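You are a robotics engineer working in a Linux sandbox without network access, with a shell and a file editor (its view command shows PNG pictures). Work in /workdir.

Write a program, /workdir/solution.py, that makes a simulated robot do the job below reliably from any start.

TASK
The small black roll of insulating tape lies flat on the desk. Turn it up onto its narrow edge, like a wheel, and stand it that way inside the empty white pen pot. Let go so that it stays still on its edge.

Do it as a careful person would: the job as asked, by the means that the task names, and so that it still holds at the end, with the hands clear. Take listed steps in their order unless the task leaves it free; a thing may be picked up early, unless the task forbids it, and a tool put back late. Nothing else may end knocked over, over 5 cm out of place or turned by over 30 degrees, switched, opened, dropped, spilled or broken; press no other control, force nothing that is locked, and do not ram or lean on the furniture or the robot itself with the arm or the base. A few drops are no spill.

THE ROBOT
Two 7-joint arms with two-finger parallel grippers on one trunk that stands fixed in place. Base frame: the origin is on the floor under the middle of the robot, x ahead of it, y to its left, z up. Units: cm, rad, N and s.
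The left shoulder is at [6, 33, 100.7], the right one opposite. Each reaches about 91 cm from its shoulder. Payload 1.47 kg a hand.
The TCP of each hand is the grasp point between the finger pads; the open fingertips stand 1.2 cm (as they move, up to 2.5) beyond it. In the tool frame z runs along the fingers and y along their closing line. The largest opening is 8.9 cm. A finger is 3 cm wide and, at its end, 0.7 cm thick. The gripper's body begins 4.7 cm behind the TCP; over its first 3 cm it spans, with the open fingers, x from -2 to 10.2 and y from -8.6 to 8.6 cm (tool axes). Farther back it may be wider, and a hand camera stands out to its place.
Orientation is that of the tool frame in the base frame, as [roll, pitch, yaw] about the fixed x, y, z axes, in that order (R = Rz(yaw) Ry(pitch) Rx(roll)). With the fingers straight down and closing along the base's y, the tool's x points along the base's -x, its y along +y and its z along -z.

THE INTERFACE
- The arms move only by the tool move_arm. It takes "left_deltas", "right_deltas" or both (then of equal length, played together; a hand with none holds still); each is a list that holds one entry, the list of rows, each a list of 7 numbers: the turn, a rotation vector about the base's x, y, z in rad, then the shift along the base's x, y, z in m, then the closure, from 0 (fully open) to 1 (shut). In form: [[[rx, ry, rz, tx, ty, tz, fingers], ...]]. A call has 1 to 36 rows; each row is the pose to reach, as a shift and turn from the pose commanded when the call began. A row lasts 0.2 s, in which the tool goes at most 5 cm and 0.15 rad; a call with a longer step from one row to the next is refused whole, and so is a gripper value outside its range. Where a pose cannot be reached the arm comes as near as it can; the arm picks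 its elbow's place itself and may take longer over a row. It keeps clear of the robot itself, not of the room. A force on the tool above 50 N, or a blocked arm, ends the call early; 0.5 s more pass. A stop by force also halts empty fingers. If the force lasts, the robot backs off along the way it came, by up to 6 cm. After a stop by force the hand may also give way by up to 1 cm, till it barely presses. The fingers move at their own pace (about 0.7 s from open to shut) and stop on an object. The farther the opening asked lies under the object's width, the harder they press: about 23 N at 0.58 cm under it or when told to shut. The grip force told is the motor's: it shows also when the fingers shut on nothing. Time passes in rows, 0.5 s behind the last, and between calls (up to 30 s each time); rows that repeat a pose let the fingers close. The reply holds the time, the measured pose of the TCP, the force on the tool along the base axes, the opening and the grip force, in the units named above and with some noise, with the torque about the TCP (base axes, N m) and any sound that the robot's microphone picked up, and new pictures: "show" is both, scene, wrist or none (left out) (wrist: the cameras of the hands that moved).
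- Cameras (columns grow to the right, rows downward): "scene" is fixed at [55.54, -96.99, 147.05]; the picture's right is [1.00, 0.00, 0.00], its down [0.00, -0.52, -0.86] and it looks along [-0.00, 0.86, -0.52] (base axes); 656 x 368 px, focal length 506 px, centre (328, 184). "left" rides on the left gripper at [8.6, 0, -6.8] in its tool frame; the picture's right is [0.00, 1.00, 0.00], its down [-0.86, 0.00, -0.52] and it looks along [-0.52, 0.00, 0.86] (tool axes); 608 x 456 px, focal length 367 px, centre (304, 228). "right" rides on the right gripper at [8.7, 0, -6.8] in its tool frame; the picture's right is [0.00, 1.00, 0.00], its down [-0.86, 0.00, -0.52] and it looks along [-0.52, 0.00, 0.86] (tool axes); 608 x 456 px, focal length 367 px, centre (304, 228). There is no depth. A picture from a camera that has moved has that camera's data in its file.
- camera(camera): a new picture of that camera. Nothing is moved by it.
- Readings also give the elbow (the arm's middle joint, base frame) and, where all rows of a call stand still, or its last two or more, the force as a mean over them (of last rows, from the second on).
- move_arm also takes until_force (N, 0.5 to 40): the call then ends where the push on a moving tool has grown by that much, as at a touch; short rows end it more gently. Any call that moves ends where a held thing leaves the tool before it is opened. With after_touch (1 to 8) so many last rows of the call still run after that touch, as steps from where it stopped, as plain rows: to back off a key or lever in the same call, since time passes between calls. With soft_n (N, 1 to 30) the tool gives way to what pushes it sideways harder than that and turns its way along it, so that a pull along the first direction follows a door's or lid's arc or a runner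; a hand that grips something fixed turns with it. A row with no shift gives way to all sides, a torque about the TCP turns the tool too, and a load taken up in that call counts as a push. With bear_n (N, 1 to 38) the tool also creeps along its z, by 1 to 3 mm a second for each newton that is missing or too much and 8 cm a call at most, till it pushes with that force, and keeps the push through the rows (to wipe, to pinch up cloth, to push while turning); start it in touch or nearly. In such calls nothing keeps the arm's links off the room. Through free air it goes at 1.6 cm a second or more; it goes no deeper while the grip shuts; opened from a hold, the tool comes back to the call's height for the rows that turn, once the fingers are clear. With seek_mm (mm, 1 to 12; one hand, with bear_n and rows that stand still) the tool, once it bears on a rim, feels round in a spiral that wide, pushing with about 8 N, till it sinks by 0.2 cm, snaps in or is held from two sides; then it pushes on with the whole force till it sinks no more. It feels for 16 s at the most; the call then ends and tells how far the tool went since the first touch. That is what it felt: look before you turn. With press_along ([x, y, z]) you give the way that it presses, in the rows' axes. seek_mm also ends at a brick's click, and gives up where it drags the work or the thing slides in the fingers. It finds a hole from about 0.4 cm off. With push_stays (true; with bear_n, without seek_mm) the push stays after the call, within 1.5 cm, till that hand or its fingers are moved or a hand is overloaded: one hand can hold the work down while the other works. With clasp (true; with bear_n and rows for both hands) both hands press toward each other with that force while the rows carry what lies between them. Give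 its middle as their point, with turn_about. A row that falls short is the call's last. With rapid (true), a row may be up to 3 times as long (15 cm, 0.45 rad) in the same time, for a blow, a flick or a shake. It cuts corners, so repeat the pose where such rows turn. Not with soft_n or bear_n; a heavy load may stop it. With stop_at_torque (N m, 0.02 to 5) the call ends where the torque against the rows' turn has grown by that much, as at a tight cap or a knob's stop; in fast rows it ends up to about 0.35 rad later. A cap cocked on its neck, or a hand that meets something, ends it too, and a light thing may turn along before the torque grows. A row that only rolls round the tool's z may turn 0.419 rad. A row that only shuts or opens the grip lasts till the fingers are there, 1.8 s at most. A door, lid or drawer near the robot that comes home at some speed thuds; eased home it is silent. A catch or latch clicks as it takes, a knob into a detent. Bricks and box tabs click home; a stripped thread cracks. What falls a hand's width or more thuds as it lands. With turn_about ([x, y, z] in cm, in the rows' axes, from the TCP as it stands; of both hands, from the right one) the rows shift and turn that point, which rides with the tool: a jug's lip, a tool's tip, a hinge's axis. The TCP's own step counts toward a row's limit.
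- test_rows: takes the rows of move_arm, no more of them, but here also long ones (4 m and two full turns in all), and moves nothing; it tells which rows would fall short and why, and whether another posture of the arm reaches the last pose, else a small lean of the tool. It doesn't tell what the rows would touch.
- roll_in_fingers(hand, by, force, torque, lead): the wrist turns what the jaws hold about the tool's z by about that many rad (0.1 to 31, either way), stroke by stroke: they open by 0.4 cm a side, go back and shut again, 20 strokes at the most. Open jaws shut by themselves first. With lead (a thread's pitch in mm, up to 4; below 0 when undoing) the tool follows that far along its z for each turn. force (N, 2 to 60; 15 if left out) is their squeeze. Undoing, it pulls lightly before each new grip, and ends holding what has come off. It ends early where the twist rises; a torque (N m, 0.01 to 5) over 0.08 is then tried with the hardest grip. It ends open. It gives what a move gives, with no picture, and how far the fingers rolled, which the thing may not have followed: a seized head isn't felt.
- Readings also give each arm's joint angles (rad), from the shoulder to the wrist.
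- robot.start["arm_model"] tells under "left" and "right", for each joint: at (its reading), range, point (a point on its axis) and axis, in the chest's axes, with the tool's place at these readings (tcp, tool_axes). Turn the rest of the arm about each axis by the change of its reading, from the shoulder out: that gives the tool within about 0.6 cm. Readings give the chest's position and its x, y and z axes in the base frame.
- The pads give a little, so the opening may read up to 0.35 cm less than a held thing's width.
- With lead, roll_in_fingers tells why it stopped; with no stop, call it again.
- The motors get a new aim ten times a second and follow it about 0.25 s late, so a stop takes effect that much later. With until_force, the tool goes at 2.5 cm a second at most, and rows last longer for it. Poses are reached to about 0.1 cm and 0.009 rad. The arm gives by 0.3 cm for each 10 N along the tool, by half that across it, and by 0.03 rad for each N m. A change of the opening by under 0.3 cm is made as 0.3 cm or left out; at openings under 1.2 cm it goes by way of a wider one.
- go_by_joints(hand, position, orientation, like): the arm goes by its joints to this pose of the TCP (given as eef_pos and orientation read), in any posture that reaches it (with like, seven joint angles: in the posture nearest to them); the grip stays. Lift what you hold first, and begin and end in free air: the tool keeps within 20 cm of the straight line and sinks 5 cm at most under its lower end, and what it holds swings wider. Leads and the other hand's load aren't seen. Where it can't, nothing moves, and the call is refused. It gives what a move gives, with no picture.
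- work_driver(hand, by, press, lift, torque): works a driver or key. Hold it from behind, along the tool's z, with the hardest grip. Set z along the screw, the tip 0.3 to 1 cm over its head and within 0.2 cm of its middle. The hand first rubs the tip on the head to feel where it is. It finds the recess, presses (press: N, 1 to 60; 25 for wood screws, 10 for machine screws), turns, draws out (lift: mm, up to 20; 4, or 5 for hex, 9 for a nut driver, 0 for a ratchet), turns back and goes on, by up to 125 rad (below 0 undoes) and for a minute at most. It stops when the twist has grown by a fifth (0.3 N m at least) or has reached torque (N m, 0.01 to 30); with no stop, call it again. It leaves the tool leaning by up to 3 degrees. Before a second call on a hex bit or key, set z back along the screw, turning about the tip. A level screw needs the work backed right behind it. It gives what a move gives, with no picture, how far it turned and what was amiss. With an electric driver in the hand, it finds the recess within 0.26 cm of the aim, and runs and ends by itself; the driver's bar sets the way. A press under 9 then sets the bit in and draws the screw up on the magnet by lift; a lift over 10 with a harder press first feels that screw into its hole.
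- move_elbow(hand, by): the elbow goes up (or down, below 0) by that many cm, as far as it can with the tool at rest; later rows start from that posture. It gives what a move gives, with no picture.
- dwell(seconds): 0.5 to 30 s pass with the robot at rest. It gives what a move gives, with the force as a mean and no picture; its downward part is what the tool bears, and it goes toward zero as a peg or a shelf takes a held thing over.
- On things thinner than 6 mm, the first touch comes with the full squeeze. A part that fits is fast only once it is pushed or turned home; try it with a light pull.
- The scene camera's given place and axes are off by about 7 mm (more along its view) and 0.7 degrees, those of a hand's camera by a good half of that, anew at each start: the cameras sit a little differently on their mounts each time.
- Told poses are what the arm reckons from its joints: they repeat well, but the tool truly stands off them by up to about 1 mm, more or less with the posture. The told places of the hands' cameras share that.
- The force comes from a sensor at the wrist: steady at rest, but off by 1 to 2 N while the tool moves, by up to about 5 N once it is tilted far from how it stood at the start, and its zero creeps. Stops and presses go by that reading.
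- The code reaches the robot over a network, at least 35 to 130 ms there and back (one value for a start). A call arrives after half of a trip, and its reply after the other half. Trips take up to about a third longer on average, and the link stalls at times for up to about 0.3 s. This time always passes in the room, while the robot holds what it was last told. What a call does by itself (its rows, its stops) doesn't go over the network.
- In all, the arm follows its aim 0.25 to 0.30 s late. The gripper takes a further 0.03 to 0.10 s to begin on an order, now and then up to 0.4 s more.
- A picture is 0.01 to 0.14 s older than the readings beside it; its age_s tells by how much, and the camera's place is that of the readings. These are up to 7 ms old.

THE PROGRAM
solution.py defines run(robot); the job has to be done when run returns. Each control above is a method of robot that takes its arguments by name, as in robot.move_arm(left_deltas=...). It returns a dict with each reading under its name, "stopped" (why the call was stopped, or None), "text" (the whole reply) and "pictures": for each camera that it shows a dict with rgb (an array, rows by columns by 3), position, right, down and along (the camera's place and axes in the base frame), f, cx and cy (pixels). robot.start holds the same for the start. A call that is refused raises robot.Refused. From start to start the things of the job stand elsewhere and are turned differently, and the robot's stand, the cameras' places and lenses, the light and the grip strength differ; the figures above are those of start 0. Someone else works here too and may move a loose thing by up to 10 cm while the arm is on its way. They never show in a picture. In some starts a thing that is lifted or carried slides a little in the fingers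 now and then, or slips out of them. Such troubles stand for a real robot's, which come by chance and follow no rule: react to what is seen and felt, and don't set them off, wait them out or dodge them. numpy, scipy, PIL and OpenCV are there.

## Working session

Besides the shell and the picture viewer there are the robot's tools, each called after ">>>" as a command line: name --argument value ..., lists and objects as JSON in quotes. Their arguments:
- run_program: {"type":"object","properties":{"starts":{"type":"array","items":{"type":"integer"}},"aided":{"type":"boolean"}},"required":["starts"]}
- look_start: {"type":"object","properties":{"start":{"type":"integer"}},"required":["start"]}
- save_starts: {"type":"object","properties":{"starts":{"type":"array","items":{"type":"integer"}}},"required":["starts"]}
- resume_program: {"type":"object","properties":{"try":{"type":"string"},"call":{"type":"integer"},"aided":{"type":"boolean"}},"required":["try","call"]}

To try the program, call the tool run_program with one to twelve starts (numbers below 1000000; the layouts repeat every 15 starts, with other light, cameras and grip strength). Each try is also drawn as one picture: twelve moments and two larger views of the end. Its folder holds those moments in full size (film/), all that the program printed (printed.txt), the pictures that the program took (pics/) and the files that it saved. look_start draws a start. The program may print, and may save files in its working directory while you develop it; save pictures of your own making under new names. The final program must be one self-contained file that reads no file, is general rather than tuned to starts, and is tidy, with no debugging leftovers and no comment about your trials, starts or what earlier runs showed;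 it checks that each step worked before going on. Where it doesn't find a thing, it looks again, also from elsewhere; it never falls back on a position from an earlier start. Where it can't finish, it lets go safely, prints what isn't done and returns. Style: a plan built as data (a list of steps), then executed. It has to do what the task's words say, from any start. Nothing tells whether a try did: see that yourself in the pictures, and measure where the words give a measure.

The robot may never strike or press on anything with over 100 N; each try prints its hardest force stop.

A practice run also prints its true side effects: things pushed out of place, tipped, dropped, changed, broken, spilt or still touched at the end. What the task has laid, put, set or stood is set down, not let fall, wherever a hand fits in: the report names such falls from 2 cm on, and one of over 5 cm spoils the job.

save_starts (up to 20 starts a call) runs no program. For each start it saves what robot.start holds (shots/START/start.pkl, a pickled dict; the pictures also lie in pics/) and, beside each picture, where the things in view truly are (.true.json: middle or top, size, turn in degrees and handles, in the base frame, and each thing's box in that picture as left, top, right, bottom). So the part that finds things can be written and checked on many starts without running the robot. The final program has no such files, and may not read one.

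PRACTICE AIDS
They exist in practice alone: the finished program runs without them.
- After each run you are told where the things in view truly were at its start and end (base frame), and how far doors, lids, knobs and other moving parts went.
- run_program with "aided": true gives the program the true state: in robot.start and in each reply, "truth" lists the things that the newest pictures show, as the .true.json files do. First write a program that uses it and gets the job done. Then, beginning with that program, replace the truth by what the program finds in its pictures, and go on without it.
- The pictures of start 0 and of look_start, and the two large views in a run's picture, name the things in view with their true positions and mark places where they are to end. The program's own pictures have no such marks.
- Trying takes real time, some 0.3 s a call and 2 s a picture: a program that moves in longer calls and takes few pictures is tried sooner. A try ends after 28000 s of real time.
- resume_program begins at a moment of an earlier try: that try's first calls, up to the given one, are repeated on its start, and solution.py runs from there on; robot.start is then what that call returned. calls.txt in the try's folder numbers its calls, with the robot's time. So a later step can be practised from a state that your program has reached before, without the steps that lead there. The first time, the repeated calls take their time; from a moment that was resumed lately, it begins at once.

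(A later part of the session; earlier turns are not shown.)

View /tmp/last.png

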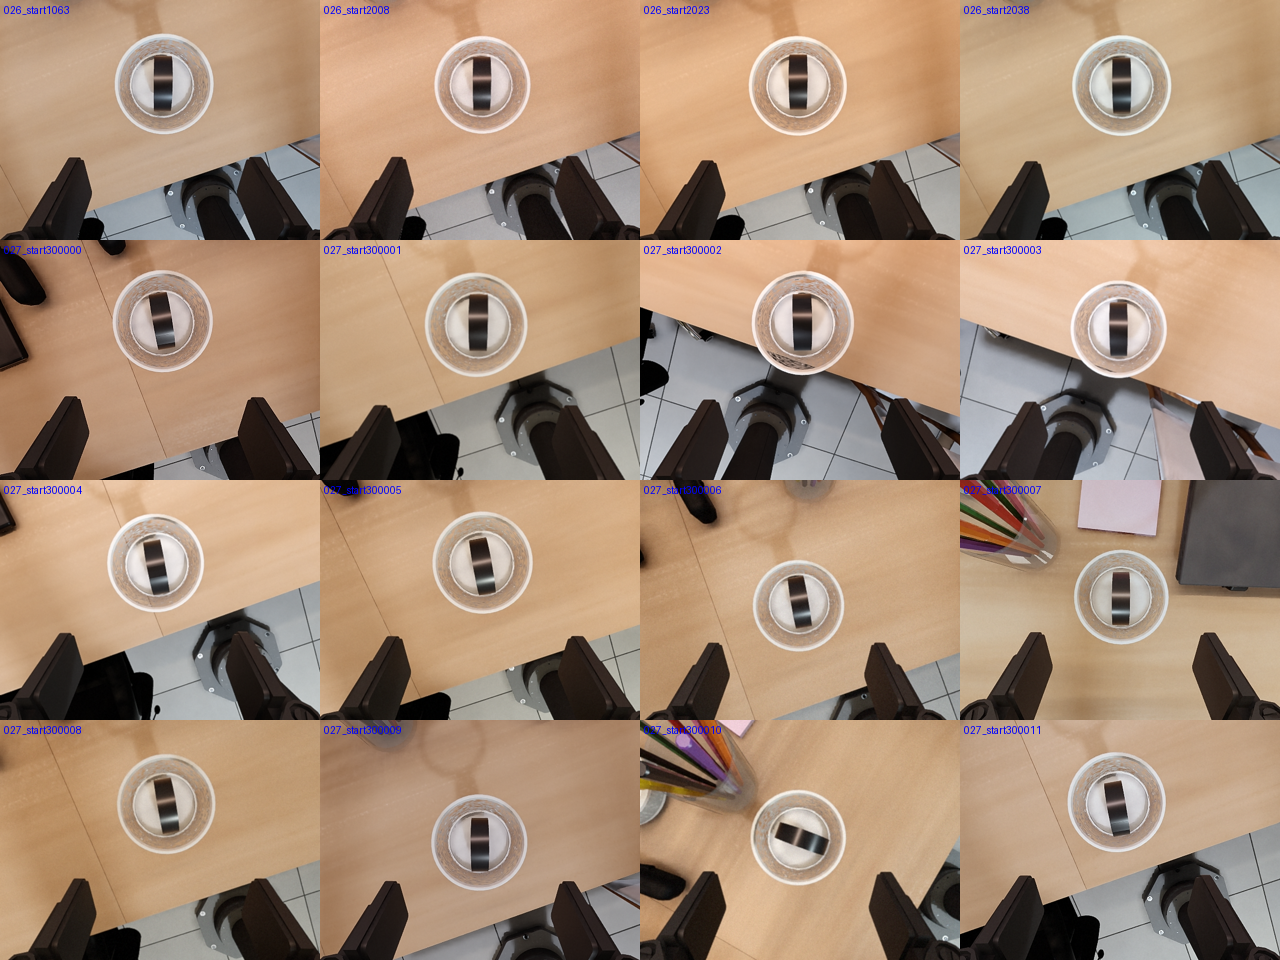

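View /workdir/runs/027_start300007/film.png

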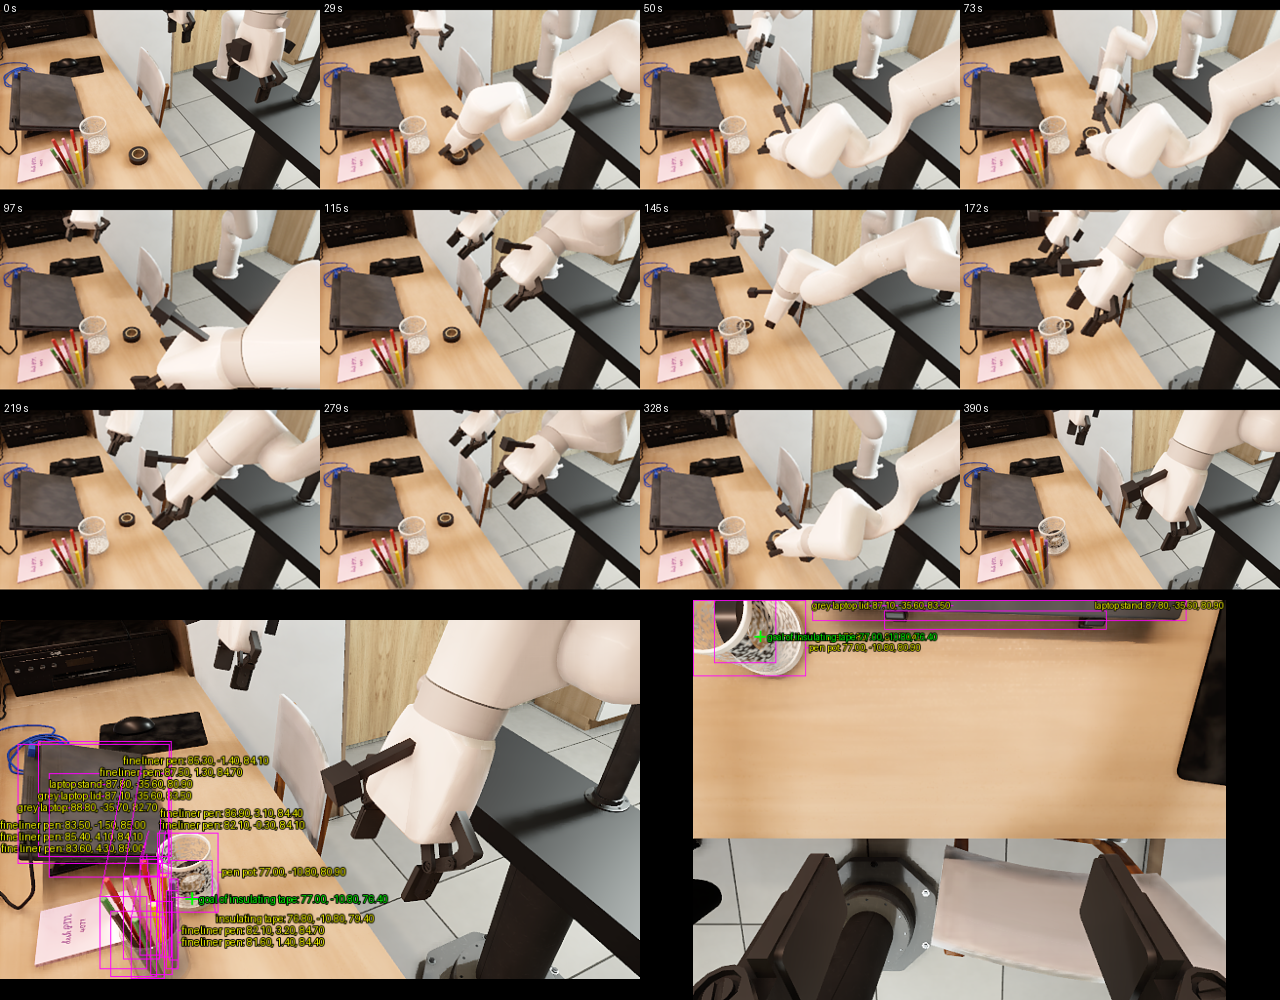

